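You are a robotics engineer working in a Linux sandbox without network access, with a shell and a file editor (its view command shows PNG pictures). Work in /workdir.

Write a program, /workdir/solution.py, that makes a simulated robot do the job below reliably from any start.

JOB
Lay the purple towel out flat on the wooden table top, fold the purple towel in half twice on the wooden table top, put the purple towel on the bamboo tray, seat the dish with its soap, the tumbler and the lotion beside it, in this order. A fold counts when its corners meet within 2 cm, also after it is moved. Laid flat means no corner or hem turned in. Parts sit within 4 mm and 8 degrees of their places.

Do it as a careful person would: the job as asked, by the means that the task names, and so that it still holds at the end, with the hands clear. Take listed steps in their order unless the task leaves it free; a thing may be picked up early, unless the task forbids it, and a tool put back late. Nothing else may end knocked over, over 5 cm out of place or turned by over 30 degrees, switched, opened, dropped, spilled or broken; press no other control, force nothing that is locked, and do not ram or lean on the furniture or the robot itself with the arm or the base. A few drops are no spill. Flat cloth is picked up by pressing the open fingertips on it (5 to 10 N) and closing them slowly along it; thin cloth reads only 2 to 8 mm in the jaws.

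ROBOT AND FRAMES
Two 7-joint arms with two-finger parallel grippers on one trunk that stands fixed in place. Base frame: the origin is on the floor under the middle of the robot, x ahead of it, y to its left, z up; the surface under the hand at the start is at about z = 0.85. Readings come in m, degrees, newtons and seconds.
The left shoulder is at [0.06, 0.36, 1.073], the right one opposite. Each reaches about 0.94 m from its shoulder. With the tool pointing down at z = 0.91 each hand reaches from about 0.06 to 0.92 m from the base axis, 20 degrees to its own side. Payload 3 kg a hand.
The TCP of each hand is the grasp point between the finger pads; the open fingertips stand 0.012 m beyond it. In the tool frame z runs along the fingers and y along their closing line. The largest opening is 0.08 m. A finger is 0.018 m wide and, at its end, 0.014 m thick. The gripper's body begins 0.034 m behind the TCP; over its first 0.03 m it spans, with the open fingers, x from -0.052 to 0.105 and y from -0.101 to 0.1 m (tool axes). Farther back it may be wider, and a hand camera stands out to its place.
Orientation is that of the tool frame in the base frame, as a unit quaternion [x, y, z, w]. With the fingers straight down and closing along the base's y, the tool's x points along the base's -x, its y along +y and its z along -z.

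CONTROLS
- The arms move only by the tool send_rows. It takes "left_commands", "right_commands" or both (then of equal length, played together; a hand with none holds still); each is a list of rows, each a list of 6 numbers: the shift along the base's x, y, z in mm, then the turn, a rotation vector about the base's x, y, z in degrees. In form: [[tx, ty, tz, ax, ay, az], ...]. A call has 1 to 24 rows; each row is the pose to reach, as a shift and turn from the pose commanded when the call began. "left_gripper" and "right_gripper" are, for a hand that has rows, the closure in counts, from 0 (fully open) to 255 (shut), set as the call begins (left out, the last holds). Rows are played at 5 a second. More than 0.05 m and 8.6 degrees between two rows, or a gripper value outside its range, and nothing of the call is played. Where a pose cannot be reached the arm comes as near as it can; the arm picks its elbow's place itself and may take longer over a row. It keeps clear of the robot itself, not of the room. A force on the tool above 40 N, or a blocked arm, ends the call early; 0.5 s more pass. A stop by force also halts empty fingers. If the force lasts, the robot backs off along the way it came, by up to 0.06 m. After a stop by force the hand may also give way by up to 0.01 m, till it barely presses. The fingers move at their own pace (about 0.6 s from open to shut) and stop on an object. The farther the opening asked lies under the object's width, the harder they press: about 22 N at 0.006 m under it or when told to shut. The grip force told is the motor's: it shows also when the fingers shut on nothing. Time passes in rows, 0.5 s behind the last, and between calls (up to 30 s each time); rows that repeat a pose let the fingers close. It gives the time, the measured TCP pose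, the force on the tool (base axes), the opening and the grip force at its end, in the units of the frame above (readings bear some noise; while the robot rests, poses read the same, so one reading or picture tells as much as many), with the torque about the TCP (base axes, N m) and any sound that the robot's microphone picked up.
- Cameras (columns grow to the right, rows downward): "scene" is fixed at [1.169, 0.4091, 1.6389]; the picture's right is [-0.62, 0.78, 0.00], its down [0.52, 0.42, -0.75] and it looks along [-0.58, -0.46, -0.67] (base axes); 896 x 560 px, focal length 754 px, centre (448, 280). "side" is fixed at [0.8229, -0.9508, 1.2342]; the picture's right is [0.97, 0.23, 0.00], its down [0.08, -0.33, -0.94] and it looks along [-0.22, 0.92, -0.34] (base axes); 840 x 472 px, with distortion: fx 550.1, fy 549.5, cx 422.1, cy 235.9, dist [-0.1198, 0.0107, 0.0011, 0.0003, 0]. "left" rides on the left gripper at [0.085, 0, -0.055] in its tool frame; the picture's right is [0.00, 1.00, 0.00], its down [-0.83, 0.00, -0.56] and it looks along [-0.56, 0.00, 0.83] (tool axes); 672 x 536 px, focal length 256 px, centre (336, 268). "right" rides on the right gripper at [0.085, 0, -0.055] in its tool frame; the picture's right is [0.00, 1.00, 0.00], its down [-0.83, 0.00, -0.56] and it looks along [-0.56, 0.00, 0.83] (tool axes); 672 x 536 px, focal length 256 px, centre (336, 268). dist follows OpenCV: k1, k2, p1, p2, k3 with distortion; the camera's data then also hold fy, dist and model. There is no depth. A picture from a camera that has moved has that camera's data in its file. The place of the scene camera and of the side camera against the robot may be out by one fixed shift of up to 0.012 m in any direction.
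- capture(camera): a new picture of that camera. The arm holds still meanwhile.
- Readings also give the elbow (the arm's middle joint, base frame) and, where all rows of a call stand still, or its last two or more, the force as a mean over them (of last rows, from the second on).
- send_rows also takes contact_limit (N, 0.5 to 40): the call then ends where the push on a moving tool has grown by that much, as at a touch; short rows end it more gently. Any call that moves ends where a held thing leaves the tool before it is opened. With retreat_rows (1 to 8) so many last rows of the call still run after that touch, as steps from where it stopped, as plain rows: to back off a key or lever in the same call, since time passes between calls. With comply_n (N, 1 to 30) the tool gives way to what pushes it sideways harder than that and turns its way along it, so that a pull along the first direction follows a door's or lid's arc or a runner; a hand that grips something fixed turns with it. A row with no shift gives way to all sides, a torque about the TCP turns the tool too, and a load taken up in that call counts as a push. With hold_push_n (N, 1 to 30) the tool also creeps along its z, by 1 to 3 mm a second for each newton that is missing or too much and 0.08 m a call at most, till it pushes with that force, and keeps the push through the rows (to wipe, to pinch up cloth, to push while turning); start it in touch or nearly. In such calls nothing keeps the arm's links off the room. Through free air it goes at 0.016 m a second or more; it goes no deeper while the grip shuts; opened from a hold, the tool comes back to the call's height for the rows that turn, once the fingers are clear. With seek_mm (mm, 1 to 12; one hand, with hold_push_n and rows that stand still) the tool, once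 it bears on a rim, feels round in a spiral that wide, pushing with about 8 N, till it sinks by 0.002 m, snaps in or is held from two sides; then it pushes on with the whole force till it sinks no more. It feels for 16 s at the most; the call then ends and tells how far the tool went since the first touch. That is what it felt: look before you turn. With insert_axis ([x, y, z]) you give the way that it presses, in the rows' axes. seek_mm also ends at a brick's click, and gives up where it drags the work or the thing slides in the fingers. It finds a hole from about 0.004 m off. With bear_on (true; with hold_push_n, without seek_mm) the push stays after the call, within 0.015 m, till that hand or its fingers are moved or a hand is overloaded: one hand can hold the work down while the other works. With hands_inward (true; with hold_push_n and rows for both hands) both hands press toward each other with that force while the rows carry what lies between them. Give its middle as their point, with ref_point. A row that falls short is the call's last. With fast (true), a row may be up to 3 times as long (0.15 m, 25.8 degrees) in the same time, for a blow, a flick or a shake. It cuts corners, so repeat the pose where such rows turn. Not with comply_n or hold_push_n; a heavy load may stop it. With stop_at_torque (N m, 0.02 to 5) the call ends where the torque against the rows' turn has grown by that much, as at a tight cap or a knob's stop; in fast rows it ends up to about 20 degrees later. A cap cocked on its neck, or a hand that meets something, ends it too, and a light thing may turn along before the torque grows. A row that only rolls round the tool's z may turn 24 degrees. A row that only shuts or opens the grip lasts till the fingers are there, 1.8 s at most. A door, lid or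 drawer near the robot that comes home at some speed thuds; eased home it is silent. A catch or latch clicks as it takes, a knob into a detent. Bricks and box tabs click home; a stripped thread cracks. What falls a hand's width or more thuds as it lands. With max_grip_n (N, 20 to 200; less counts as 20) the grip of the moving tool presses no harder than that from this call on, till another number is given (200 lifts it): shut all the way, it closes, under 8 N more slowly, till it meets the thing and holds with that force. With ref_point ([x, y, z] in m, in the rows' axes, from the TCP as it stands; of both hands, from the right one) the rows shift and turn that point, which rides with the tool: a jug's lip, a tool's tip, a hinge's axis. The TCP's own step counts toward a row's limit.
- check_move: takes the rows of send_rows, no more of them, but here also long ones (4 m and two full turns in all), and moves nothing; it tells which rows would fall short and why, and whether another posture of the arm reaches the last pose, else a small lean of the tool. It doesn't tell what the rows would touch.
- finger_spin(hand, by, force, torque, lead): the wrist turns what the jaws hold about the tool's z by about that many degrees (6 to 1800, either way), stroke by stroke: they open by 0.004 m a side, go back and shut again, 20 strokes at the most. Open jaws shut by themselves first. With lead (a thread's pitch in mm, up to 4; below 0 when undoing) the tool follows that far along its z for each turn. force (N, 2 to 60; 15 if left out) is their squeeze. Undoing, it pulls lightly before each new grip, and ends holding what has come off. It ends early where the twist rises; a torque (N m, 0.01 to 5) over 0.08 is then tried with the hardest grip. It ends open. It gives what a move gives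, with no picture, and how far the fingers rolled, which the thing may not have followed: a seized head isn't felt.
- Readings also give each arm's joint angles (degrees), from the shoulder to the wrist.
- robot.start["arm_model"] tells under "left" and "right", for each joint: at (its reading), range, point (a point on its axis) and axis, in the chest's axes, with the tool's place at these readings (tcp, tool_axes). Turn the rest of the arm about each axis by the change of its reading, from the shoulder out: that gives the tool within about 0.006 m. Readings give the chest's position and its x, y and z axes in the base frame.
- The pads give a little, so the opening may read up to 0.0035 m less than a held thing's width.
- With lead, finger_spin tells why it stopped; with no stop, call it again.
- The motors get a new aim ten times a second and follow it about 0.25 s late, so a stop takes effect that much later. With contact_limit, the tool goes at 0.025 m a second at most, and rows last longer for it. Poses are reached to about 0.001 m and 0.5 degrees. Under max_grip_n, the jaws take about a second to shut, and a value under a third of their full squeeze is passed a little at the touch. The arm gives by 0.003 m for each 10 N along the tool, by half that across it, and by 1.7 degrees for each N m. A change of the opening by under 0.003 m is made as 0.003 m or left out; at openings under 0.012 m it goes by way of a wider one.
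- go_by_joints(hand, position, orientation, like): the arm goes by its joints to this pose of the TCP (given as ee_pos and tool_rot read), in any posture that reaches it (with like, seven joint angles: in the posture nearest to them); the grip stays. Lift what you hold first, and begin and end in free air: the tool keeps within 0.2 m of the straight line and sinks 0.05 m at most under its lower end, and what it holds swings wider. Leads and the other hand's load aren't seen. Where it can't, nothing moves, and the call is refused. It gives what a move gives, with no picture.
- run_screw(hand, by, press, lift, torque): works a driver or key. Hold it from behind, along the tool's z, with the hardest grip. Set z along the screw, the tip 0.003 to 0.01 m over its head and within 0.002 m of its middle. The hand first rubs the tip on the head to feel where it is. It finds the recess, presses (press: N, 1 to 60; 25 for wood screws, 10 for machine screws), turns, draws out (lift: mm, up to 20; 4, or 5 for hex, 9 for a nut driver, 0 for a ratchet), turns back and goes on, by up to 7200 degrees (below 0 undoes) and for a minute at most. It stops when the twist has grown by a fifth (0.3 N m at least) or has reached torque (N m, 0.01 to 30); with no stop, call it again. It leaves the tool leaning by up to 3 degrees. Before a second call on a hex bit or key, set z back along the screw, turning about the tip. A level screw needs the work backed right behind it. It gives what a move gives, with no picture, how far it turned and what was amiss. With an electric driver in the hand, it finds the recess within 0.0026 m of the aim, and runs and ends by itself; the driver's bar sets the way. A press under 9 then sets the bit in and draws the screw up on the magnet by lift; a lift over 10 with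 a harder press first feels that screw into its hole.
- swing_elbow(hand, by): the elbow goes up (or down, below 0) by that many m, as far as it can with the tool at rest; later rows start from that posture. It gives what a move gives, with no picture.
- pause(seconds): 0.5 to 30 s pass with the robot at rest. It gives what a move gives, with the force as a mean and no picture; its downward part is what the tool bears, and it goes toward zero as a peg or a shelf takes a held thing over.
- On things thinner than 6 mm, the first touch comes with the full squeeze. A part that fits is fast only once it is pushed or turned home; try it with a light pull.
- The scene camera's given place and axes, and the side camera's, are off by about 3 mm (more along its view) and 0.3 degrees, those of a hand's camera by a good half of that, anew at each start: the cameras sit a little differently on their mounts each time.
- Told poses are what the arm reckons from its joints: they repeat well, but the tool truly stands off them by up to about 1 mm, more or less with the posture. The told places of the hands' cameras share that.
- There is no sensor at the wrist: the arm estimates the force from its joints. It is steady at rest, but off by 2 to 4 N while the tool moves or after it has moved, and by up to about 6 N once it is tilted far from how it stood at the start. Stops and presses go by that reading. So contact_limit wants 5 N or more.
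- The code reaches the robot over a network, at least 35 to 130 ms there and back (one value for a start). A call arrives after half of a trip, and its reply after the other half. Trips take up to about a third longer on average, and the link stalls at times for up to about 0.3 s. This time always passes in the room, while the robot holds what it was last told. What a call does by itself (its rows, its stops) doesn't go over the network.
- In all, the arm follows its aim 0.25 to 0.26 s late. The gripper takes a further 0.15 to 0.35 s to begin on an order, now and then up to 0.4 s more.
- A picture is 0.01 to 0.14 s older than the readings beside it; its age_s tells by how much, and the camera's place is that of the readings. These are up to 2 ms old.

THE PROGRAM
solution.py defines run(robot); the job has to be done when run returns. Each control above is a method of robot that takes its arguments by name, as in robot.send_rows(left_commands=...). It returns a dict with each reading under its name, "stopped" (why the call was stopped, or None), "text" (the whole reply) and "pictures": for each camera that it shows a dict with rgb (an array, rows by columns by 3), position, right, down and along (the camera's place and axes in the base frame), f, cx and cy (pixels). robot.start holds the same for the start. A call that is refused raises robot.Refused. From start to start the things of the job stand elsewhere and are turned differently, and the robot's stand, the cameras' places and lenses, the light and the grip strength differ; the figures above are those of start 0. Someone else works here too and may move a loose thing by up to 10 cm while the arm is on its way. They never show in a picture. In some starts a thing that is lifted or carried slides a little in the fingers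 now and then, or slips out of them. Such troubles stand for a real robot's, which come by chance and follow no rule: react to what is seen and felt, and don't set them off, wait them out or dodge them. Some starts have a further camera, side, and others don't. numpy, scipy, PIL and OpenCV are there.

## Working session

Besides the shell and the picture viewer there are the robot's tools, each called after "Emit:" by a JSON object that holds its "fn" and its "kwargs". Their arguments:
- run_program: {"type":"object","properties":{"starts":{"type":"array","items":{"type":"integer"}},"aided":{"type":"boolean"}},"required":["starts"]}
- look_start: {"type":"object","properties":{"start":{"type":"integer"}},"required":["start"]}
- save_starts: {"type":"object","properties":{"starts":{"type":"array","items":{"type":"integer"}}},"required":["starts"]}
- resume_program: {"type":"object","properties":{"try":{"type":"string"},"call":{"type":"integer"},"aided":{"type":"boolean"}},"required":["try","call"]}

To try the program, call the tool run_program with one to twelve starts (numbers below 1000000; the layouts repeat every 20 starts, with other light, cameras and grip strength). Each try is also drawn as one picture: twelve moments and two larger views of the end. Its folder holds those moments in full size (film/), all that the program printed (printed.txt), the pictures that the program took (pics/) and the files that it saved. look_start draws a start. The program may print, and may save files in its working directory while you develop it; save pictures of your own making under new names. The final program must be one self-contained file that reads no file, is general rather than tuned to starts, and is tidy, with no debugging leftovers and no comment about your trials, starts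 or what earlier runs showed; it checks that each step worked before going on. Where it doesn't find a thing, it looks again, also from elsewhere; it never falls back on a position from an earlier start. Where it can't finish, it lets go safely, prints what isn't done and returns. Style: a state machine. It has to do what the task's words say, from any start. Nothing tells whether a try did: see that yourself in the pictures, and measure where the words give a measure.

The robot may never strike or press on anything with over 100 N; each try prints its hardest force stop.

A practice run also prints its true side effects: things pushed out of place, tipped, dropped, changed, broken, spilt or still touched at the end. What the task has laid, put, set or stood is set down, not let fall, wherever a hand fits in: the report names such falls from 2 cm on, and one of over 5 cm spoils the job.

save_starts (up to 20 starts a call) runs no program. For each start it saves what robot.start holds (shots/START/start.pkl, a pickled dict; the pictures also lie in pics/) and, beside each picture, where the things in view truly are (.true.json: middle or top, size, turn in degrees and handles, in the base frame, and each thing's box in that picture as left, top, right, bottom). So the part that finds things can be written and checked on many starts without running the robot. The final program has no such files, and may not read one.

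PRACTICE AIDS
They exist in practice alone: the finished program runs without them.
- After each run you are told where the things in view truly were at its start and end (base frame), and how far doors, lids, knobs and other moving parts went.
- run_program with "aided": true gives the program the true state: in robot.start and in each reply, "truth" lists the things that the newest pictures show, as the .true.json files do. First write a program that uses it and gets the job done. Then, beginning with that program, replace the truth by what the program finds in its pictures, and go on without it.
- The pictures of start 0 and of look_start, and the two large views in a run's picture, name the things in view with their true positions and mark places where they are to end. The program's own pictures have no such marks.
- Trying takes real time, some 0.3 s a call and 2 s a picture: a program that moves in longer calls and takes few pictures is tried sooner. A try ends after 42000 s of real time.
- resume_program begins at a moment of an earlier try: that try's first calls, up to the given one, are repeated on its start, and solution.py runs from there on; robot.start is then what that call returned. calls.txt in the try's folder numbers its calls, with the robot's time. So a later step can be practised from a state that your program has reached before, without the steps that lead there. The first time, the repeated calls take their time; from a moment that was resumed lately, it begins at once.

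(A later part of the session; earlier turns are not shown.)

```bash
cd /workdir && sed -n 1,420p src/f_job.py
```

```text
# ---------------------------------------------------------------- the job

SIDE = {LEFT: 1, RIGHT: -1}
AHEAD = vec(1, 0)
LAYER = 0.005
ONE_PINCHED_LAYER = (0.0028, 0.0054)
OVERHANG, PACKET_OVERHANG = 0.024, 0.03
# For one and two layers: what a fold's aim allows, ahead and to the left, for the droop of the hem at the edge.
ALLOWANCE = {1: vec(-0.003, 0.005), 2: vec(-0.004, -0.004)}
# The hand's way into the bay and out of it: distance ahead of the middle, height, lean.
INTO_BAY = ((0.13, 0.21, 30), (0.12, 0.18, 35), (0.06, 0.16, 40), (0.01, 0.115, 40), (-0.035, 0.08, 40),
            (-0.053, 0.072, 40))
OUT_OF_BAY = ((-0.078, 0.097, 40), (-0.088, 0.14, 20))
NO_TOE, TOE_IN, TOE_LEFT_OUT = {LEFT: 0, RIGHT: 0}, {LEFT: 8, RIGHT: 8}, {LEFT: -30, RIGHT: 8}
STEPS = ("lay the towel flat", "fold it once", "fold it twice", "put it on the tray",
         *("seat the " + item.name for item in GOODS))


def abreast(places, height, ahead=AHEAD, lean=0, toe_in=NO_TOE):
    """The hands side by side, cameras outward, jaws closing along the way ahead."""
    return reachable({hand: Pose(xy, height, bearing(ahead) - 90 * SIDE[hand],
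                                 lean * ahead - SIDE[hand] * toe_in[hand] * left_of(ahead))
                      for hand, xy in places.items()})


def pair(x, y, half_gap):
    return {hand: vec(x, y + side * half_gap) for hand, side in SIDE.items()}


def scooping(places, height, toe_in, opening=FULL_OPENING, lean=45):
    """The leaning poses in which the tips of the lower fingers are at these places."""
    poses = abreast(places, height, AHEAD, lean, toe_in)
    tips = {hand: pose.rotation.apply([0, -SIDE[hand] * opening / 2, FINGERTIP]) for hand, pose in poses.items()}
    return {hand: pose.moved(-tips[hand][:2], -tips[hand][2]) for hand, pose in poses.items()}


class Job:
    """Each state is a method that checks its own result and returns the next state."""
    TRIES = 5

    def __init__(self, robot):
        self.robot = robot
        self.arms = Arms(robot)
        self.mount = {hand: np.zeros(6) for hand in BOTH}
        self.wood = dict.fromkeys(BOTH)
        self.todo = STEPS
        self.edge = self.tray = self.towel = self.hem = None
        self.smoothed = False
        self.places = {}
        self.overview = self.grasp = self.held = None
        self.failed_grasps = []

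    def run(self, state):
        visits = Counter()
        while state:
            visits[state, self.todo] += 1
            if visits[state, self.todo] > self.TRIES * (2 if state in (self.size_up, self.check_flat) else 1):
                break
            try:
                state = state()
            except (StepFailed, self.robot.Refused) as trouble:
                print(f"{state.__name__}: {trouble}")
                self.let_go()
                if state not in (self.survey, self.review):
                    state = self.size_up if "put it on the tray" in self.todo else self.find_item
        self.let_go()
        print("Not done: " + ", ".join(self.todo) if self.todo else "Done.")

    def done(self, step):
        """This step holds now; those after it are still to do."""
        self.todo = STEPS[STEPS.index(step) + 1:]

    def let_go(self):
        """Sets down whatever is held, opens the jaws and lifts both hands clear."""
        arms = self.arms
        try:
            holding = [hand for hand in BOTH if arms.reply[hand + "_grasp_force"] > 5 and arms.opening(hand) > 0.0015]
            if holding:
                lower = {hand: replace(arms.pose[hand], xy=np.maximum(arms.pose[hand].xy, [self.edge + 0.1, -1]))
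                         for hand in holding}
                arms.try_move(lower)
                arms.try_move(at_height(lower, 0.025), contact_limit=6)
                arms.stay(holding, 2, jaws=max(arms.opening(hand) for hand in holding) + 0.012)
            clear = reachable({hand: Pose(pose.xy, max(pose.height, 0.18), pose.yaw)
                               for hand, pose in arms.pose.items()})
            arms.try_move({hand: arms.pose[hand].moved(up=0.03) for hand in BOTH}, clear)
            arms.stay(BOTH, jaws=FULL_OPENING)
            for hand in BOTH:
                if arms.is_twisted(hand):
                    arms.untwist(hand, within_reach(hand, Pose(clear[hand].xy, 0.25, -45 * SIDE[hand])))
        except self.robot.Refused as trouble:
            print(f"could not clear the hands: {trouble}")

    def look(self, hand):
        picture = self.robot.capture(camera=hand)["pictures"][hand]
        view = View(picture, self.arms.pose[hand], self.arms.opening(hand), self.mount[hand], self.wood[hand])
        self.wood[hand] = view.wood
        return view

    # ------------------------------------------------------------ finding the way about

    def survey(self):
        """Finds the tray and the table's edge, and with them how the right camera sits on its hand."""
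        for x, y in ((0.5, -0.27), (0.6, -0.2), (0.44, -0.4)):
            self.arms.move({RIGHT: Pose(vec(x, y), 0.32), LEFT: Pose(vec(x, y + 0.58), 0.32)}, jaws=FULL_OPENING)
            views = [self.look(RIGHT)]
            self.edge = table_edge(views[0])
            if self.find_tray(views[0]) and self.edge:
                break
        else:
            raise StepFailed("the tray or the table's edge is not in view")
        self.towel = towel_outline([self.look(LEFT)], self.table_grid(0.003), 0.015)
        for pose in (Pose(vec(self.edge + 0.1, self.tray.xy[1]), 0.22), Pose(self.tray.xy - [0.06, 0.03], 0.17, 90)):
            self.arms.move(reachable({RIGHT: pose}))
            views.append(self.look(RIGHT))
        self.tray, met, mount = fit(TRAY, self.tray, views, on_level(), (6, 4, 3, 2), [0.002] * 3 + [0.003] * 3)
        if met < 0.6:
            raise StepFailed("the views of the tray disagree")
        self.mount[RIGHT] = mount
        self.edge = table_edge(views[1]) or self.edge
        return self.bring_towel

    def table_grid(self, cell):
        return Grid(vec(self.edge - 0.06, -0.6), vec(self.edge + 0.5, 0.8), cell)

    def find_tray(self, view):
        """Follows the tray from where it was, or searches for it; True if it was seen."""
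        def guesses():
            if self.tray:
                yield self.tray
            yield TRAY.search(view, Grid(vec(0.3, -0.75), vec(1.1, 0.25), 0.002))

        for guess in guesses():
            place, met, _ = fit(TRAY, guess, [view], on_level(), (5, 3, 2))
            if met > 0.45:
                self.tray = place
                return True
        return False

    @property
    def lane(self):
        """The y along which the towel is spread: beside the tray and within reach of both hands."""
        return float(np.clip(0.0, self.tray.xy[1] + 0.35, self.tray.xy[1] + 0.38))

    @property
    def near_lane(self):
        """The y along which the folded towel lies."""
        return self.tray.xy[1] + 0.305

    def see_towel(self, poses, height):
        """The towel's outline from these poses; from higher up if it isn't wholly in view."""
        for up in (0.0, 0.08, 0.16):
            self.arms.move(reachable({hand: pose.moved(up=up) for hand, pose in poses.items()}), jaws=FULL_OPENING)
            views = [self.look(hand) for hand in poses]
            rough = towel_outline(views, self.table_grid(0.003), height)
            if rough:
                close = Grid(rough.centre - 0.28, rough.centre + 0.28, 0.001)
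                self.towel = towel_outline(views, close, height) or rough
                if self.towel.whole:
                    return views
        raise StepFailed("the towel is not wholly in view")

    def see_from_both_sides(self, x, y, layers):
        return self.see_towel(abreast(pair(self.edge + x, y, 0.09), 0.2 - 0.015 * layers), layers * LAYER)

    # ------------------------------------------------------------ handling cloth

    def hover(self, poses, jaws, height):
        """Brings the hands over these poses and makes sure that the towel is still where it was."""
        self.arms.move(reachable({hand: pose.moved(up=0.075) for hand, pose in poses.items()}), jaws=jaws)
        if not self.towel.still_there([self.look(hand) for hand in poses], height, self.edge):
            raise StepFailed("the towel has been moved")

    def touch_down(self, poses, jaws, force):
        """Presses the fingertips on the cloth, whose top the poses give."""
        self.arms.move({hand: pose.moved(up=FINGERTIP + 0.02) for hand, pose in poses.items()},
                       {hand: pose.moved(up=FINGERTIP) for hand, pose in poses.items()}, jaws=jaws)
        self.arms.stay(poses, 4, hold_push_n=force)

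    def pinch(self, poses, jaws, force):
        self.touch_down(poses, jaws, force)
        self.arms.stay(poses, 3, hold_push_n=force, jaws=0)
        self.arms.try_move(self.arms.raised(poses, 0.004), jaws=0)

    def unpinch(self, hands, jaws):
        """Opens the jaws while they press on the cloth, which draws the pinch flat."""
        self.arms.stay(hands, 3, hold_push_n=4)
        self.arms.stay(hands, 3, hold_push_n=4, jaws=jaws)

    def pinch_top_layer(self, poses, jaws):
        """Pinches with both hands till each holds one layer. A layer under it is shed by gripping higher."""
        arms = self.arms
        self.pinch(poses, jaws, 5)
        for _ in range(6):
            empty = [hand for hand in BOTH if arms.opening(hand) < min(ONE_PINCHED_LAYER)]
            thick = [hand for hand in BOTH if arms.opening(hand) > max(ONE_PINCHED_LAYER)]
            if empty:
                jaws += 0.002
                self.pinch({hand: poses[hand] for hand in empty}, jaws, 6)
            elif thick:
                arms.stay(thick, jaws=0.026)
                arms.move(arms.raised(thick, 0.004))
                arms.stay(thick, jaws=0)
            else:
                return
        raise StepFailed("the hem's corners could not be pinched alone")

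    def slide(self, starts, way, jaws):
        """Moves the cloth over the table under the fingertips."""
        arms = self.arms
        self.touch_down(starts, jaws, 7)
        level = [reachable({hand: pose.at(arms.pose[hand].height) for hand, pose in station.items()})
                 for station in way]
        arms.try_move(*level, step=0.016, hold_push_n=7)
        arms.move(arms.raised(starts, 0.05))

    def overhang(self, layers):
        """How far the near hem stands out over the table's edge. A single layer droops there, so its far hem tells."""
        near, far = self.towel.hem(NEAR), self.towel.hem(FAR)
        seen = {hand: self.edge - near[hand][0] for hand in BOTH}
        return {hand: max(out, self.edge + TOWEL_LENGTH - 0.003 - far[hand][0]) if layers == 1 and out > 0.002 else out
                for hand, out in seen.items()}

    def draw_to(self, overhang, layers):
        """Slides the towel by its leading corners till its near hem stands out that far."""
        astray = self.towel.centre[1] - self.lane if layers == 1 else 0.0
        aside = -np.clip(astray, -0.04, 0.04) if abs(astray) > 0.03 else 0.0
        shifts = {hand: vec(now - overhang, aside) for hand, now in self.overhang(layers).items()}
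        if shifts[LEFT][0] + shifts[RIGHT][0] > 0.012:
            spots = {hand: vec(min(x - 0.05, farthest_x(hand, y) - shifts[hand][0]), y)
                     for hand, (x, y) in self.towel.hem(FAR).items()}
        else:
            spots = {hand: vec(max(x + 0.06, self.edge + 0.05, self.edge + 0.03 - shifts[hand][0]), y)
                     for hand, (x, y) in self.towel.hem(NEAR).items()}
        starts = abreast(spots, layers * LAYER, toe_in=TOE_IN)
        self.hover(starts, 0.03, layers * LAYER)
        self.slide(starts, [{hand: pose.moved(shifts[hand]) for hand, pose in starts.items()}], 0.03)

    def scoop(self, hem, toe_in, layers):
        """Grips what stands out over the table's edge by its faces; the lower fingers come up from below."""
        arms = self.arms
        before = {hand: vec(min(x, self.edge - 0.02) - 0.016, y) for hand, (x, y) in hem.items()}
        under = {hand: vec(self.edge - 0.005, y) for hand, (_, y) in hem.items()}
        above = scooping(before, 0.035, toe_in, lean=22)
        wide, shut = scooping(under, 0.004, toe_in), scooping(under, 0.004, toe_in, 0.008 + 0.0015 * layers)
        arms.move(above, scooping(before, -0.03, toe_in), jaws=FULL_OPENING)
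        arms.move(scooping(under, -0.03, toe_in), wide, step=0.012)
        arms.send({hand: [wide[hand].toward(shut[hand], share) for share in (0.1, 0.4, 0.7, 1, 1, 1)]
                   for hand in hem}, jaws=0)
        if min(arms.opening(hand) for hand in hem) < 0.0019 * layers - 0.0003:
            arms.send({hand: [shut[hand].toward(wide[hand], share) for share in (0.4, 0.7, 1)] for hand in hem},
                      jaws=FULL_OPENING)
            arms.move(scooping(before, 0, toe_in), above)
            raise StepFailed("not all layers were caught")

    def take_near_hem(self, layers, height):
        """Brings the near hem over the table's edge and lifts it by its corners. Gives how the hands are toed."""
        for _ in range(4):
            out = self.overhang(layers)
            if all(-0.006 < out[hand] - OVERHANG < 0.009 for hand in BOTH) and abs(out[LEFT] - out[RIGHT]) < 0.01:
                break
            self.draw_to(OVERHANG, layers)
            self.see_from_both_sides(0.12, self.towel.centre[1], layers)
        else:
            raise StepFailed("the hem could not be brought over the table's edge")
        hem = self.towel.hem(NEAR)
        # Close before its shoulder the left arm can only lean the hand with the wrist turned aside.
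        toe_in = TOE_LEFT_OUT if layers == 1 and stretch(LEFT, hem[LEFT]) < 0.34 else TOE_IN
        self.scoop(hem, toe_in, layers)

        def holding(x, height, lean):
            places = {hand: vec(self.edge + x, self.arms.pose[hand].xy[1]) for hand in BOTH}
            return abreast(places, height, AHEAD, lean, toe_in)

        self.arms.move(holding(0.012, 0.075, 25), holding(0.02, height + 0.02, 0), holding(0.06, height, 0), step=0.02)
        self.check_held(BOTH)
        return toe_in

    def check_held(self, hands):
        if min(self.arms.opening(hand) for hand in hands) < 0.001:
            raise StepFailed("the towel slipped out of a hand")

    def let_hem_down(self, hands, ahead):
        """Opens the jaws and strokes the upright hem flat."""
        arms = self.arms
        arms.stay(hands, jaws=0.04)
        arms.move(arms.raised(hands, 0.003, 0.04 * ahead), step=0.02)
        arms.move(arms.raised(hands, 0.06, 0.005 * ahead))

    def fold_over(self, length, layers):
        """Takes the near hem, draws the towel within easy reach and lays that hem on the far one."""
        arms, edge = self.arms, self.edge
        toe_in = self.take_near_hem(layers, length / 2)
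        y, middle = self.towel.meeting_point(NEAR, layers)[0][1], self.towel.centre[1]
        offsets = {hand: vec(-out, arms.pose[hand].xy[1] - y) + ALLOWANCE[layers]
                   for hand, out in self.overhang(layers).items()}
        ahead_of_hands = Grid(vec(edge + 0.11, middle - 0.22), vec(edge + 0.4, middle + 0.22), 0.001)
        lying = towel_outline([self.look(hand) for hand in BOTH], ahead_of_hands, layers * LAYER)
        if not lying:
            raise StepFailed("the far hem is not in view")
        far, ahead = lying.meeting_point(FAR, layers)

        def holding(short, height):
            places = {hand: far + (along - short) * ahead + beside * left_of(ahead)
                      for hand, (along, beside) in offsets.items()}
            return abreast(places, height, ahead, 0, toe_in)

        low = FINGERTIP + 0.002 + 0.012 * layers
        arms.move(holding(0.046, low + 0.047), holding(0, low), step=0.015)
        self.check_held(BOTH)
        self.let_hem_down(BOTH, ahead)
        self.see_from_both_sides(far[0] - edge - length / 4, middle, 2 * layers)

    def lay_out(self):
        """Lets the held towel hang beyond the table's edge and draws it onto the top."""
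        arms = self.arms
        half_gap = np.linalg.norm(arms.pose[LEFT].xy - arms.pose[RIGHT].xy) / 2

        def holding(x, height):
            return abreast(pair(self.edge + x, self.lane, half_gap), height)

        arms.move(at_height(arms.pose, 0.18), holding(0.06, 0.37), holding(-0.04, 0.37), step=0.035)
        arms.move(holding(-0.04, 0.31), step=0.03, dwell=1)
        self.check_held(BOTH)
        end = holding(0.35, 0.022)
        for hand, pose in end.items():
            roll = math.radians(abs(pose.lean[0]))
            end[hand] = pose.at(max(pose.height, 0.016 + 0.102 * math.sin(roll) - 0.034 * math.cos(roll)))
        arms.try_move(holding(0.06, 0.28), end, step=0.03)

    # ------------------------------------------------------------ the towel

    def size_up(self):
        """Looks at what has become of the towel and picks the step that fits its shape."""
        y = np.clip(self.towel.centre[1] if self.towel else self.lane, self.lane - 0.1, self.lane + 0.12)
        self.see_from_both_sides(0.16, y, 1)
        towel = self.towel
        if "fold it twice" not in self.todo and towel.area < 0.36 * TOWEL_AREA:
            return self.draw_packet if towel.centre[1] > self.near_lane - 0.12 else self.check_bay
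        if "fold it once" not in self.todo and towel.measures(TOWEL_LENGTH / 2, TOWEL_WIDTH, 0.03, True):
            return self.turn_strip if towel.size[0] < towel.size[1] else self.fold_twice
        self.todo = STEPS
        return self.check_flat if towel.area > 0.7 * TOWEL_AREA else self.bring_towel

    def see_bundle(self):
        """The free hem on top of the bundle, from its right corner to its left."""
        middle = self.towel.centre if self.towel else vec(self.edge + 0.15, self.lane + 0.2)
        self.arms.move({RIGHT: Pose(vec(self.edge + 0.11, min(self.lane, middle[1]) - 0.22), 0.18, 90)})
        for _ in range(2):
            back = max(0.0, self.towel.size[0] / 2 - 0.07) if self.towel else 0.0
            view, = self.see_towel({LEFT: Pose(middle + [0.04 - back, 0], 0.17)}, 0.02)
            if np.linalg.norm(self.towel.centre - middle) < 0.04:
                break
            middle = self.towel.centre
        hem = top_hem(view, self.towel, 0.024)
        return self.towel.corners[1:3] if hem is None else hem[[0, -1]]

    def bring_towel(self):
        """Slides the bundle within reach of both hands."""
        right, left = self.hem = self.see_bundle()
        if stretch(RIGHT, right) > 0.77 or stretch(LEFT, left) > 0.77:
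            ahead = -left_of(unit(left - right))
            start = {LEFT: Pose((right + left) / 2 - 0.025 * ahead, 0.025, bearing(ahead))}
            self.hover(start, 0.04, 0.02)
            self.slide(reachable(start), [{LEFT: Pose(vec(self.edge + 0.12, self.lane + 0.05), 0)}], 0.04)
            self.towel = self.towel.moved(self.arms.pose[LEFT].xy - start[LEFT].xy)
            self.hem = self.see_bundle()
        return self.spread_towel

    def spread_towel(self):
        """Takes the top hem by its corners and lays the towel out."""
        arms = self.arms
        right, left = self.hem
        along = unit(left - right)
        ahead = -left_of(along)
        spots = {LEFT: left - 0.024 * along - 0.029 * ahead, RIGHT: right + 0.022 * along - 0.023 * ahead}
        grips = abreast(spots, 0.016, ahead)
        self.hover(grips, 0.03, 0.016)
        self.pinch_top_layer(grips, 0.03)
        arms.move(arms.raised(BOTH, 0.045), step=0.03)
        self.check_held(BOTH)
        self.lay_out()
        low = [hand for hand in BOTH if arms.pose[hand].height < 0.025 and abs(arms.pose[hand].lean[0]) < 12]
        if low:
            self.unpinch(low, 0.032)
        arms.stay(BOTH, jaws=0.035)
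        arms.move(arms.raised(BOTH, 0.06, (-0.02, 0)))
        self.smoothed = False
        return self.check_flat

    def check_flat(self):
        """Flat means full size, all of it on the table, and the same corners seen from both sides."""
        views = self.see_from_both_sides(0.18, self.lane, 1)
        towel = self.towel
        share = towel.area / TOWEL_AREA
        if share < 0.7:
            raise StepFailed("the towel did not open")
        if towel.corners[:, 0].min() < self.edge:
            self.draw_to(-0.035, 1)
            return self.check_flat
        if share > 0.91 and towel.measures(TOWEL_LENGTH, TOWEL_WIDTH, 0.025) and not towel.stands_up(views, LAYER):
            self.done("lay the towel flat")
            return self.fold_once
        return self.turn_over if self.smoothed else self.smooth_towel

    def smooth_towel(self):
        """Drawing the towel back pulls out rucks at its far corners."""
        self.draw_to(-0.008, 1)
        self.smoothed = True
        return self.check_flat

    def turn_over(self):
        """Lays the towel out anew, held by its near hem."""
        self.take_near_hem(1, 0.16)
        self.lay_out()
        self.let_hem_down(BOTH, AHEAD)
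        self.smoothed = False
        return self.check_flat
```

```bash
cd /workdir && sed -n 420,720p src/f_job.py
```

```text
        return self.check_flat

    def fold_once(self):
        self.fold_over(TOWEL_LENGTH, 1)
        if not self.towel.measures(TOWEL_LENGTH / 2, TOWEL_WIDTH, 0.02):
            raise StepFailed("the first fold is not even")
        self.done("fold it once")
        return self.turn_strip

    def turn_strip(self):
        """Turns the strip so that one of its ends stands out over the table's edge."""
        edge, y = self.edge, self.near_lane
        start = {LEFT: Pose(self.towel.centre, 2 * LAYER, bearing(self.towel.ahead))}
        self.arms.move({**at_height(start, 0.085), RIGHT: Pose(vec(edge + 0.11, self.lane - 0.33), 0.18, 90)})
        self.hover(start, FULL_OPENING, 2 * LAYER)
        pivot, end = vec(edge + 0.195, y + 0.07), vec(edge + TOWEL_WIDTH / 2 - OVERHANG - 0.002, y)
        way = [Pose(pivot, 0, -25), Pose(pivot, 0, -65), Pose(end + [0.04, 0], 0, -92), Pose(end, 0, -92)]
        self.slide(start, [{LEFT: pose} for pose in way], FULL_OPENING)
        self.see_from_both_sides(0.12, y, 2)
        if not self.towel.measures(TOWEL_WIDTH, TOWEL_LENGTH / 2, 0.035):
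            raise StepFailed("the strip did not turn")
        return self.fold_twice

    def fold_twice(self):
        self.fold_over(TOWEL_WIDTH, 2)
        if not self.towel.measures(TOWEL_WIDTH / 2, TOWEL_LENGTH / 2, 0.025):
            raise StepFailed("the second fold is not even")
        self.done("fold it twice")
        return self.draw_packet

    def draw_packet(self):
        """Turns and slides the packet till the open end with its corners stands out over the table's edge."""
        edge, y, towel = self.edge, self.near_lane, self.towel
        pivot, end = vec(edge + 0.135, y + 0.03), vec(edge + max(towel.size) / 2 - PACKET_OVERHANG, y + 0.01)
        turn = [Pose(pivot, 0, 60), Pose(pivot, 0, -2)] if towel.size[0] < towel.size[1] else []
        start = {RIGHT: Pose(towel.centre, 4 * LAYER, bearing(towel.ahead) + 90 * bool(turn))}
        self.arms.move({LEFT: Pose(vec(edge + 0.16, y + 0.28), 0.17, -90), **at_height(start, 0.1)})
        self.hover(start, FULL_OPENING, 3 * LAYER)
        self.slide(start, [{RIGHT: pose} for pose in (*turn, Pose(end, 0, -2))], FULL_OPENING)
        self.see_towel({RIGHT: Pose(vec(edge + 0.04, y), 0.15, 45)}, 3 * LAYER)
        arrived = all(abs(out - PACKET_OVERHANG) < 0.012 for out in self.overhang(4).values())
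        return self.carry_towel if arrived and self.towel.size[0] > self.towel.size[1] else self.draw_packet

    def over_bay(self, ahead, height, lean=0, beside=0.0):
        """The right hand over the bay, with its jaws closing along the tray's x."""
        xy = self.tray.of([*(Tray.BAY + [ahead, beside]), 0])[:2]
        return Pose(xy, height, self.tray.yaw + 90, lean * heading(self.tray.yaw))

    def carry_towel(self):
        """Takes all layers near the corners and draws the packet into the bay over the far wall, which combs it."""
        arms, edge = self.arms, self.edge

        def stations(path):
            return [reachable({RIGHT: self.over_bay(*step, beside=-0.009)}) for step in path]

        x, y = np.mean(list(self.towel.hem(NEAR).values()), axis=0) - [0, 0.015]
        self.scoop({RIGHT: vec(x, y)}, NO_TOE, 4)
        arms.move({RIGHT: Pose(vec(edge + 0.03, y), 0.08, 90, 35 * AHEAD)},
                  {RIGHT: Pose(vec(edge + 0.11, y), 0.21, 90, 20 * AHEAD)}, step=0.02)
        arms.move(stations(INTO_BAY)[0], step=0.03)
        self.check_held([RIGHT])
        self.find_tray(self.look(RIGHT))
        arms.move(*stations(INTO_BAY[1:]), step=0.015)
        arms.stay([RIGHT], jaws=0.06)
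        arms.move(*stations(OUT_OF_BAY), step=0.02)
        return self.check_bay

    def check_bay(self):
        view, = self.see_towel({RIGHT: self.over_bay(0, 0.17)}, 4 * LAYER)
        self.find_tray(view)
        if np.any(abs(np.sort(self.towel.size) - [TOWEL_WIDTH / 2, TOWEL_LENGTH / 2]) > 0.05):
            print("the folds have come apart")
            self.todo = STEPS[1:]
            return None
        local = self.tray.turn.inv().apply(lift(self.towel.border, 0) - self.tray.origin)[:, :2] - Tray.BAY
        off_centre = np.linalg.norm(local.min(axis=0) + local.max(axis=0)) / 2
        if np.all(abs(local) < Tray.BAY_SIZE / 2 + 0.01) and off_centre < 0.02:
            self.done("put it on the tray")
            return self.find_item
        return self.centre_packet

    def centre_packet(self):
        start = reachable({RIGHT: Pose(self.towel.centre, Tray.FLOOR + 4 * LAYER, self.tray.yaw + 90)})
        self.hover(start, FULL_OPENING, 4 * LAYER)
        self.slide(start, [{RIGHT: self.over_bay(0, 0)}], FULL_OPENING)
        return self.check_bay

    # ------------------------------------------------------------ handling the goods

    @property
    def item(self):
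        """The one that is next to be seated."""
        return GOODS[-len(self.todo)]

    def seat_of(self, item):
        if item is SOAP:
            dish = self.places.get(DISH)
            xy = dish.xy if dish and self.is_seated(DISH, dish) else self.seat_of(DISH).xy
            return Place.upright(xy, Tray.FLOOR + 0.009, self.tray.yaw)
        spot = {DISH: Tray.DISH_SEAT, TUMBLER: Tray.TUMBLER_SEAT, LOTION: Tray.LOTION_SEAT}[item]
        return Place.upright(self.tray.of([*spot, 0])[:2], Tray.FLOOR, self.tray.yaw)

    def is_seated(self, item, place):
        seat = self.seat_of(item)
        square = item.is_round or abs(wrap(place.yaw - seat.yaw, 180)) < 6
        return np.linalg.norm(place.xy - seat.xy) < 0.004 and abs(place.height - seat.height) < 0.004 and square

    def blocks(self, but=()):
        others = [Block.around(item, place) for item, place in self.places.items() if item not in but]
        return tray_blocks(self.tray) + others

    def go_over(self, pose, height, **options):
        """Takes the right hand there without going below that height."""
        over = [at_height({RIGHT: end}, height) for end in (self.arms.pose[RIGHT], pose) if end.height < height - 0.005]
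        self.arms.move(*over, reachable({RIGHT: pose}), **options)

    def take(self, grasp):
        """Grips the item and notes its place in the tool's axes."""
        arms, item = self.arms, grasp.item
        place = self.places[item]
        pose = grasp.pose(place, grasp.pick_yaw)
        over = max(place.height + item.size[2] + 0.03, pose.height + 0.045)
        self.go_over(pose.at(over), 0.12, jaws=grasp.width + 0.02)
        view = self.look(RIGHT)
        place, met, _ = fit(item, place, [view], item.slack(0.005, 0.1, 0.002), (5, 3, 2))
        if met < 0.5 or met < 0.8 and item.likeness(view, place.origin[None], place.yaw)[0] < 0.1:
            raise StepFailed(f"the {item.name} is no longer there")
        place = fit(item, place, [view, self.overview], item.slack(0.003, 0.05, 0.002), (3, 2))[0]
        pose = grasp.pose(place, grasp.pick_yaw)
        arms.move(at_height({RIGHT: pose}, place.height + item.size[2] + 0.02), jaws=grasp.width + APPROACH_GAP + 0.003)
        arms.try_move({RIGHT: pose}, step=0.02, contact_limit=8)
        if arms.pose[RIGHT].height > pose.height + 0.003:
            self.failed_grasps.append(grasp)
            raise StepFailed(f"the hand met something over the {item.name}")
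        arms.stay([RIGHT], 2, jaws=0)
        if abs(arms.opening(RIGHT) - grasp.width + 0.001) > 0.004:
            raise StepFailed(f"the jaws did not close on the {item.name}")
        del self.places[item]
        self.grasp = grasp
        self.note_held(Place.upright(place.xy, place.height, arms.pose[RIGHT].yaw) if item.is_round else place)

    def note_held(self, place):
        """The jaws centre what they hold, so only its place along the pads is taken from the picture."""
        pose = self.arms.pose[RIGHT]
        inward = pose.rotation.inv()
        self.held = Place(inward.apply(place.origin - pose.point) * [1, 0, 1], inward * place.turn)

    def check_grasp(self):
        """The item may have slid down till the jaws hold a narrower part of it; the hand then rises by as much."""
        arms, old = self.arms, self.grasp
        fitting = [grasp for grasp in grasps_of(old.item) if grasp.turn == old.turn
                   and grasp.above_foot >= old.above_foot and abs(arms.opening(RIGHT) - grasp.width) < 0.006]
        if not fitting:
            raise StepFailed(f"the {old.item.name} slipped out")
        self.grasp = replace(old, above_foot=fitting[0].above_foot, width=fitting[0].width)
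        slid = self.grasp.above_foot - old.above_foot
        if slid:
            self.held = self.held.nudged(vec(0, 0, -slid, 0, 0, 0))
            arms.move(arms.raised([RIGHT], slid))

    def holding(self):
        pose = self.arms.pose[RIGHT]
        return Place(in_hand(pose, self.held.origin), pose.rotation * self.held.turn)

    def pose_for(self, place, near_yaw):
        """The tool's pose that brings what it holds to this place."""
        turn = place.turn * self.held.turn.inv()
        return Pose.measured(place.origin - turn.apply(self.held.origin), turn.as_quat(), near_yaw)

    def carry_to(self, pose):
        """Carries the held item there, as low as the things on the way allow."""
        load = np.vstack([hand_points(self.grasp.width), self.held.of(np.vstack(self.grasp.item.parts))])
        height = passing_height(self.arms.pose[RIGHT].moved(up=0.02), pose, load, self.blocks())
        self.go_over(pose, height, step=0.03)

    def lower_to(self, goal):
        """Lowers the held item till it stands; True if it got all the way down."""
        self.arms.try_move({RIGHT: goal.moved(up=-0.004)}, step=0.004, contact_limit=5)
        return self.arms.pose[RIGHT].height < goal.height + 0.003

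    def release(self):
        arms = self.arms
        arms.stay([RIGHT], jaws=self.grasp.width + RELEASE_GAP)
        arms.move(arms.raised([RIGHT], 0.03), at_height({RIGHT: arms.pose[RIGHT]}, 0.125), step=0.03)

    # ------------------------------------------------------------ the goods

    def find_item(self):
        """Looks over both trays, and from other places too if the next item isn't seen standing."""
        item, y = self.item, self.tray.xy[1]
        grid = Grid(vec(self.edge, y - 0.35), vec(self.edge + 0.42, y + 0.36), 0.003)
        for shape in (item, TOPPLED.get(item)):
            self.places.pop(shape, None)
        seated = [place.xy for other, place in self.places.items()
                  if item is not SOAP and other in GOODS[:GOODS.index(item)]]
        views = []
        for x, beside, height in ((0.13, -0.06, 0.22), (0.12, 0.14, 0.28), (0.22, -0.16, 0.26)):
            self.go_over(Pose(vec(self.edge + x, y + beside), height), 0.13, jaws=FULL_OPENING)
            self.overview = self.look(RIGHT)
            views.append(self.overview)
            self.find_tray(self.overview)
            for other in GOODS[GOODS.index(item):]:
                place = locate(other, self.overview, grid, seated)[1]
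                if place:
                    self.places[other] = place
            if item in self.places:
                return self.check_seat if self.is_seated(item, self.places[item]) else self.take_item
        if item in TOPPLED:
            (score, place), self.overview = max(((locate(TOPPLED[item], view, grid, seated), view) for view in views),
                                                key=lambda found: found[0][0])
            if score > 0.5:
                self.places[TOPPLED[item]] = place
                return self.stand_up
        raise StepFailed(f"the {item.name} is not to be seen")

    def stand_up(self):
        """A toppled item is first laid on the bare table. There it is taken aslant and swung upright."""
        arms, item = self.arms, TOPPLED[self.item]
        place, spot = self.places[item], Place.upright((self.edge + 0.13, self.tray.xy[1] + 0.25), 0, 130)
        if np.linalg.norm(place.xy - spot.xy) > 0.03 or abs(wrap(place.yaw - spot.yaw)) > 20:
            self.take(plan_grasp(item, place, spot, self.blocks([item]), self.failed_grasps))
            goal = self.pose_for(spot, 40)
            self.carry_to(goal.moved(up=0.015))
            self.lower_to(goal)
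            self.release()
            return self.find_item
        self.take(replace(grasps_of(item)[0], pitch=20, pick_yaw=spot.yaw))
        upright = spot.turn * Rotation.from_euler("y", 90, degrees=True)
        goal = self.pose_for(Place(spot.origin - upright.apply([TOPPLED_GRIP, 0, item.size[2] / 2]), upright), spot.yaw)
        arms.move(arms.raised([RIGHT], 0.06), {RIGHT: goal.moved(up=0.03)}, {RIGHT: goal.moved(up=0.012)}, step=0.03)
        self.lower_to(goal)
        arms.stay([RIGHT], 2, jaws=self.grasp.width + 0.02)
        back = goal.moved(0.05 * heading(spot.yaw), 0.02)
        arms.move({RIGHT: back}, reachable({RIGHT: Pose(back.xy, 0.16, spot.yaw)}), step=0.03)
        return self.find_item

    def take_item(self):
        item = self.item
        blocks = self.blocks((item, DISH) if item is SOAP else (item,))
        self.take(plan_grasp(item, self.places[item], self.seat_of(item), blocks, self.failed_grasps))
        return self.put_item

    def put_item(self):
        """Looks at the seat and at the item in the jaws, and lowers it; if it lands on the rim, again."""
        arms, item = self.arms, self.item
        rim = {DISH: 0.006, SOAP: 0.009, TUMBLER: 0.008, LOTION: 0.014}[item]
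        self.carry_to(self.grasp.pose(self.seat_of(item), self.grasp.seat_yaw).moved(up=rim + 0.008))
        for attempt in range(4):
            self.check_grasp()
            view = self.look(RIGHT)
            self.tray = fit(TRAY, self.tray, [view], on_level(0.003, 0.01), (4, 3, 2))[0]
            seen, met = held_place(item, view, self.holding())
            if met > 0.55 and (np.linalg.norm(seen.origin - self.holding().origin) > 0.003 or attempt):
                self.note_held(seen)
            seat, yaw = self.seat_of(item), self.holding().yaw
            yaw = yaw if item.is_round else wrap(seat.yaw, 180, yaw)
            goal = self.pose_for(Place.upright(seat.xy, seat.height, yaw), arms.pose[RIGHT].yaw)
            arms.move({RIGHT: goal.moved(up=rim + 0.003)}, dwell=1)
            if not self.lower_to(goal) and item in (DISH, TUMBLER) and attempt:
                arms.stay([RIGHT], 3, hold_push_n=8, seek_mm=4, insert_axis=[0, 0, -1])
            if arms.pose[RIGHT].height < goal.height + 0.003:
                break
            arms.move({RIGHT: goal.moved(up=rim + 0.008)})
        else:
            self.lower_to(goal)
        self.release()
        return self.check_seat

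    def check_seat(self):
        item, yaw = self.item, self.arms.pose[RIGHT].yaw
        self.go_over(Pose(self.seat_of(item).xy + 0.04 * heading(yaw), 0.135, yaw), 0.12, jaws=FULL_OPENING)
        view = self.look(RIGHT)
        self.find_tray(view)
        place, met, _ = fit(item, self.seat_of(item), [view], item.slack(0.004, 0.1, 0.0005), (4, 3, 2))
        if met < 0.45:
            raise StepFailed(f"the {item.name} is not in its place")
        self.places[item] = place
        if not self.is_seated(item, place) or not item.is_round and rests_on_rim(item, view, place, met):
            print(f"the {item.name} does not sit right")
            self.overview = view
            return self.take_item
        self.done("seat the " + item.name)
        return self.find_item if self.todo else self.review

    def review(self):
        """A last look: what was put in place must still be there."""
        self.go_over(Pose(self.tray.xy - [0.03, 0.03], 0.2), 0.13)
        view = self.look(RIGHT)
        self.find_tray(view)
        for item in (SOAP, TUMBLER, LOTION):
            seat = self.seat_of(item)
            if item.likeness(view, seat.origin[None], seat.yaw)[0] < 0.1:
                self.todo = STEPS[STEPS.index("seat the " + item.name):]
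                return self.find_item
        return None


def run(robot):
    job = Job(robot)
    job.run(job.survey)
```

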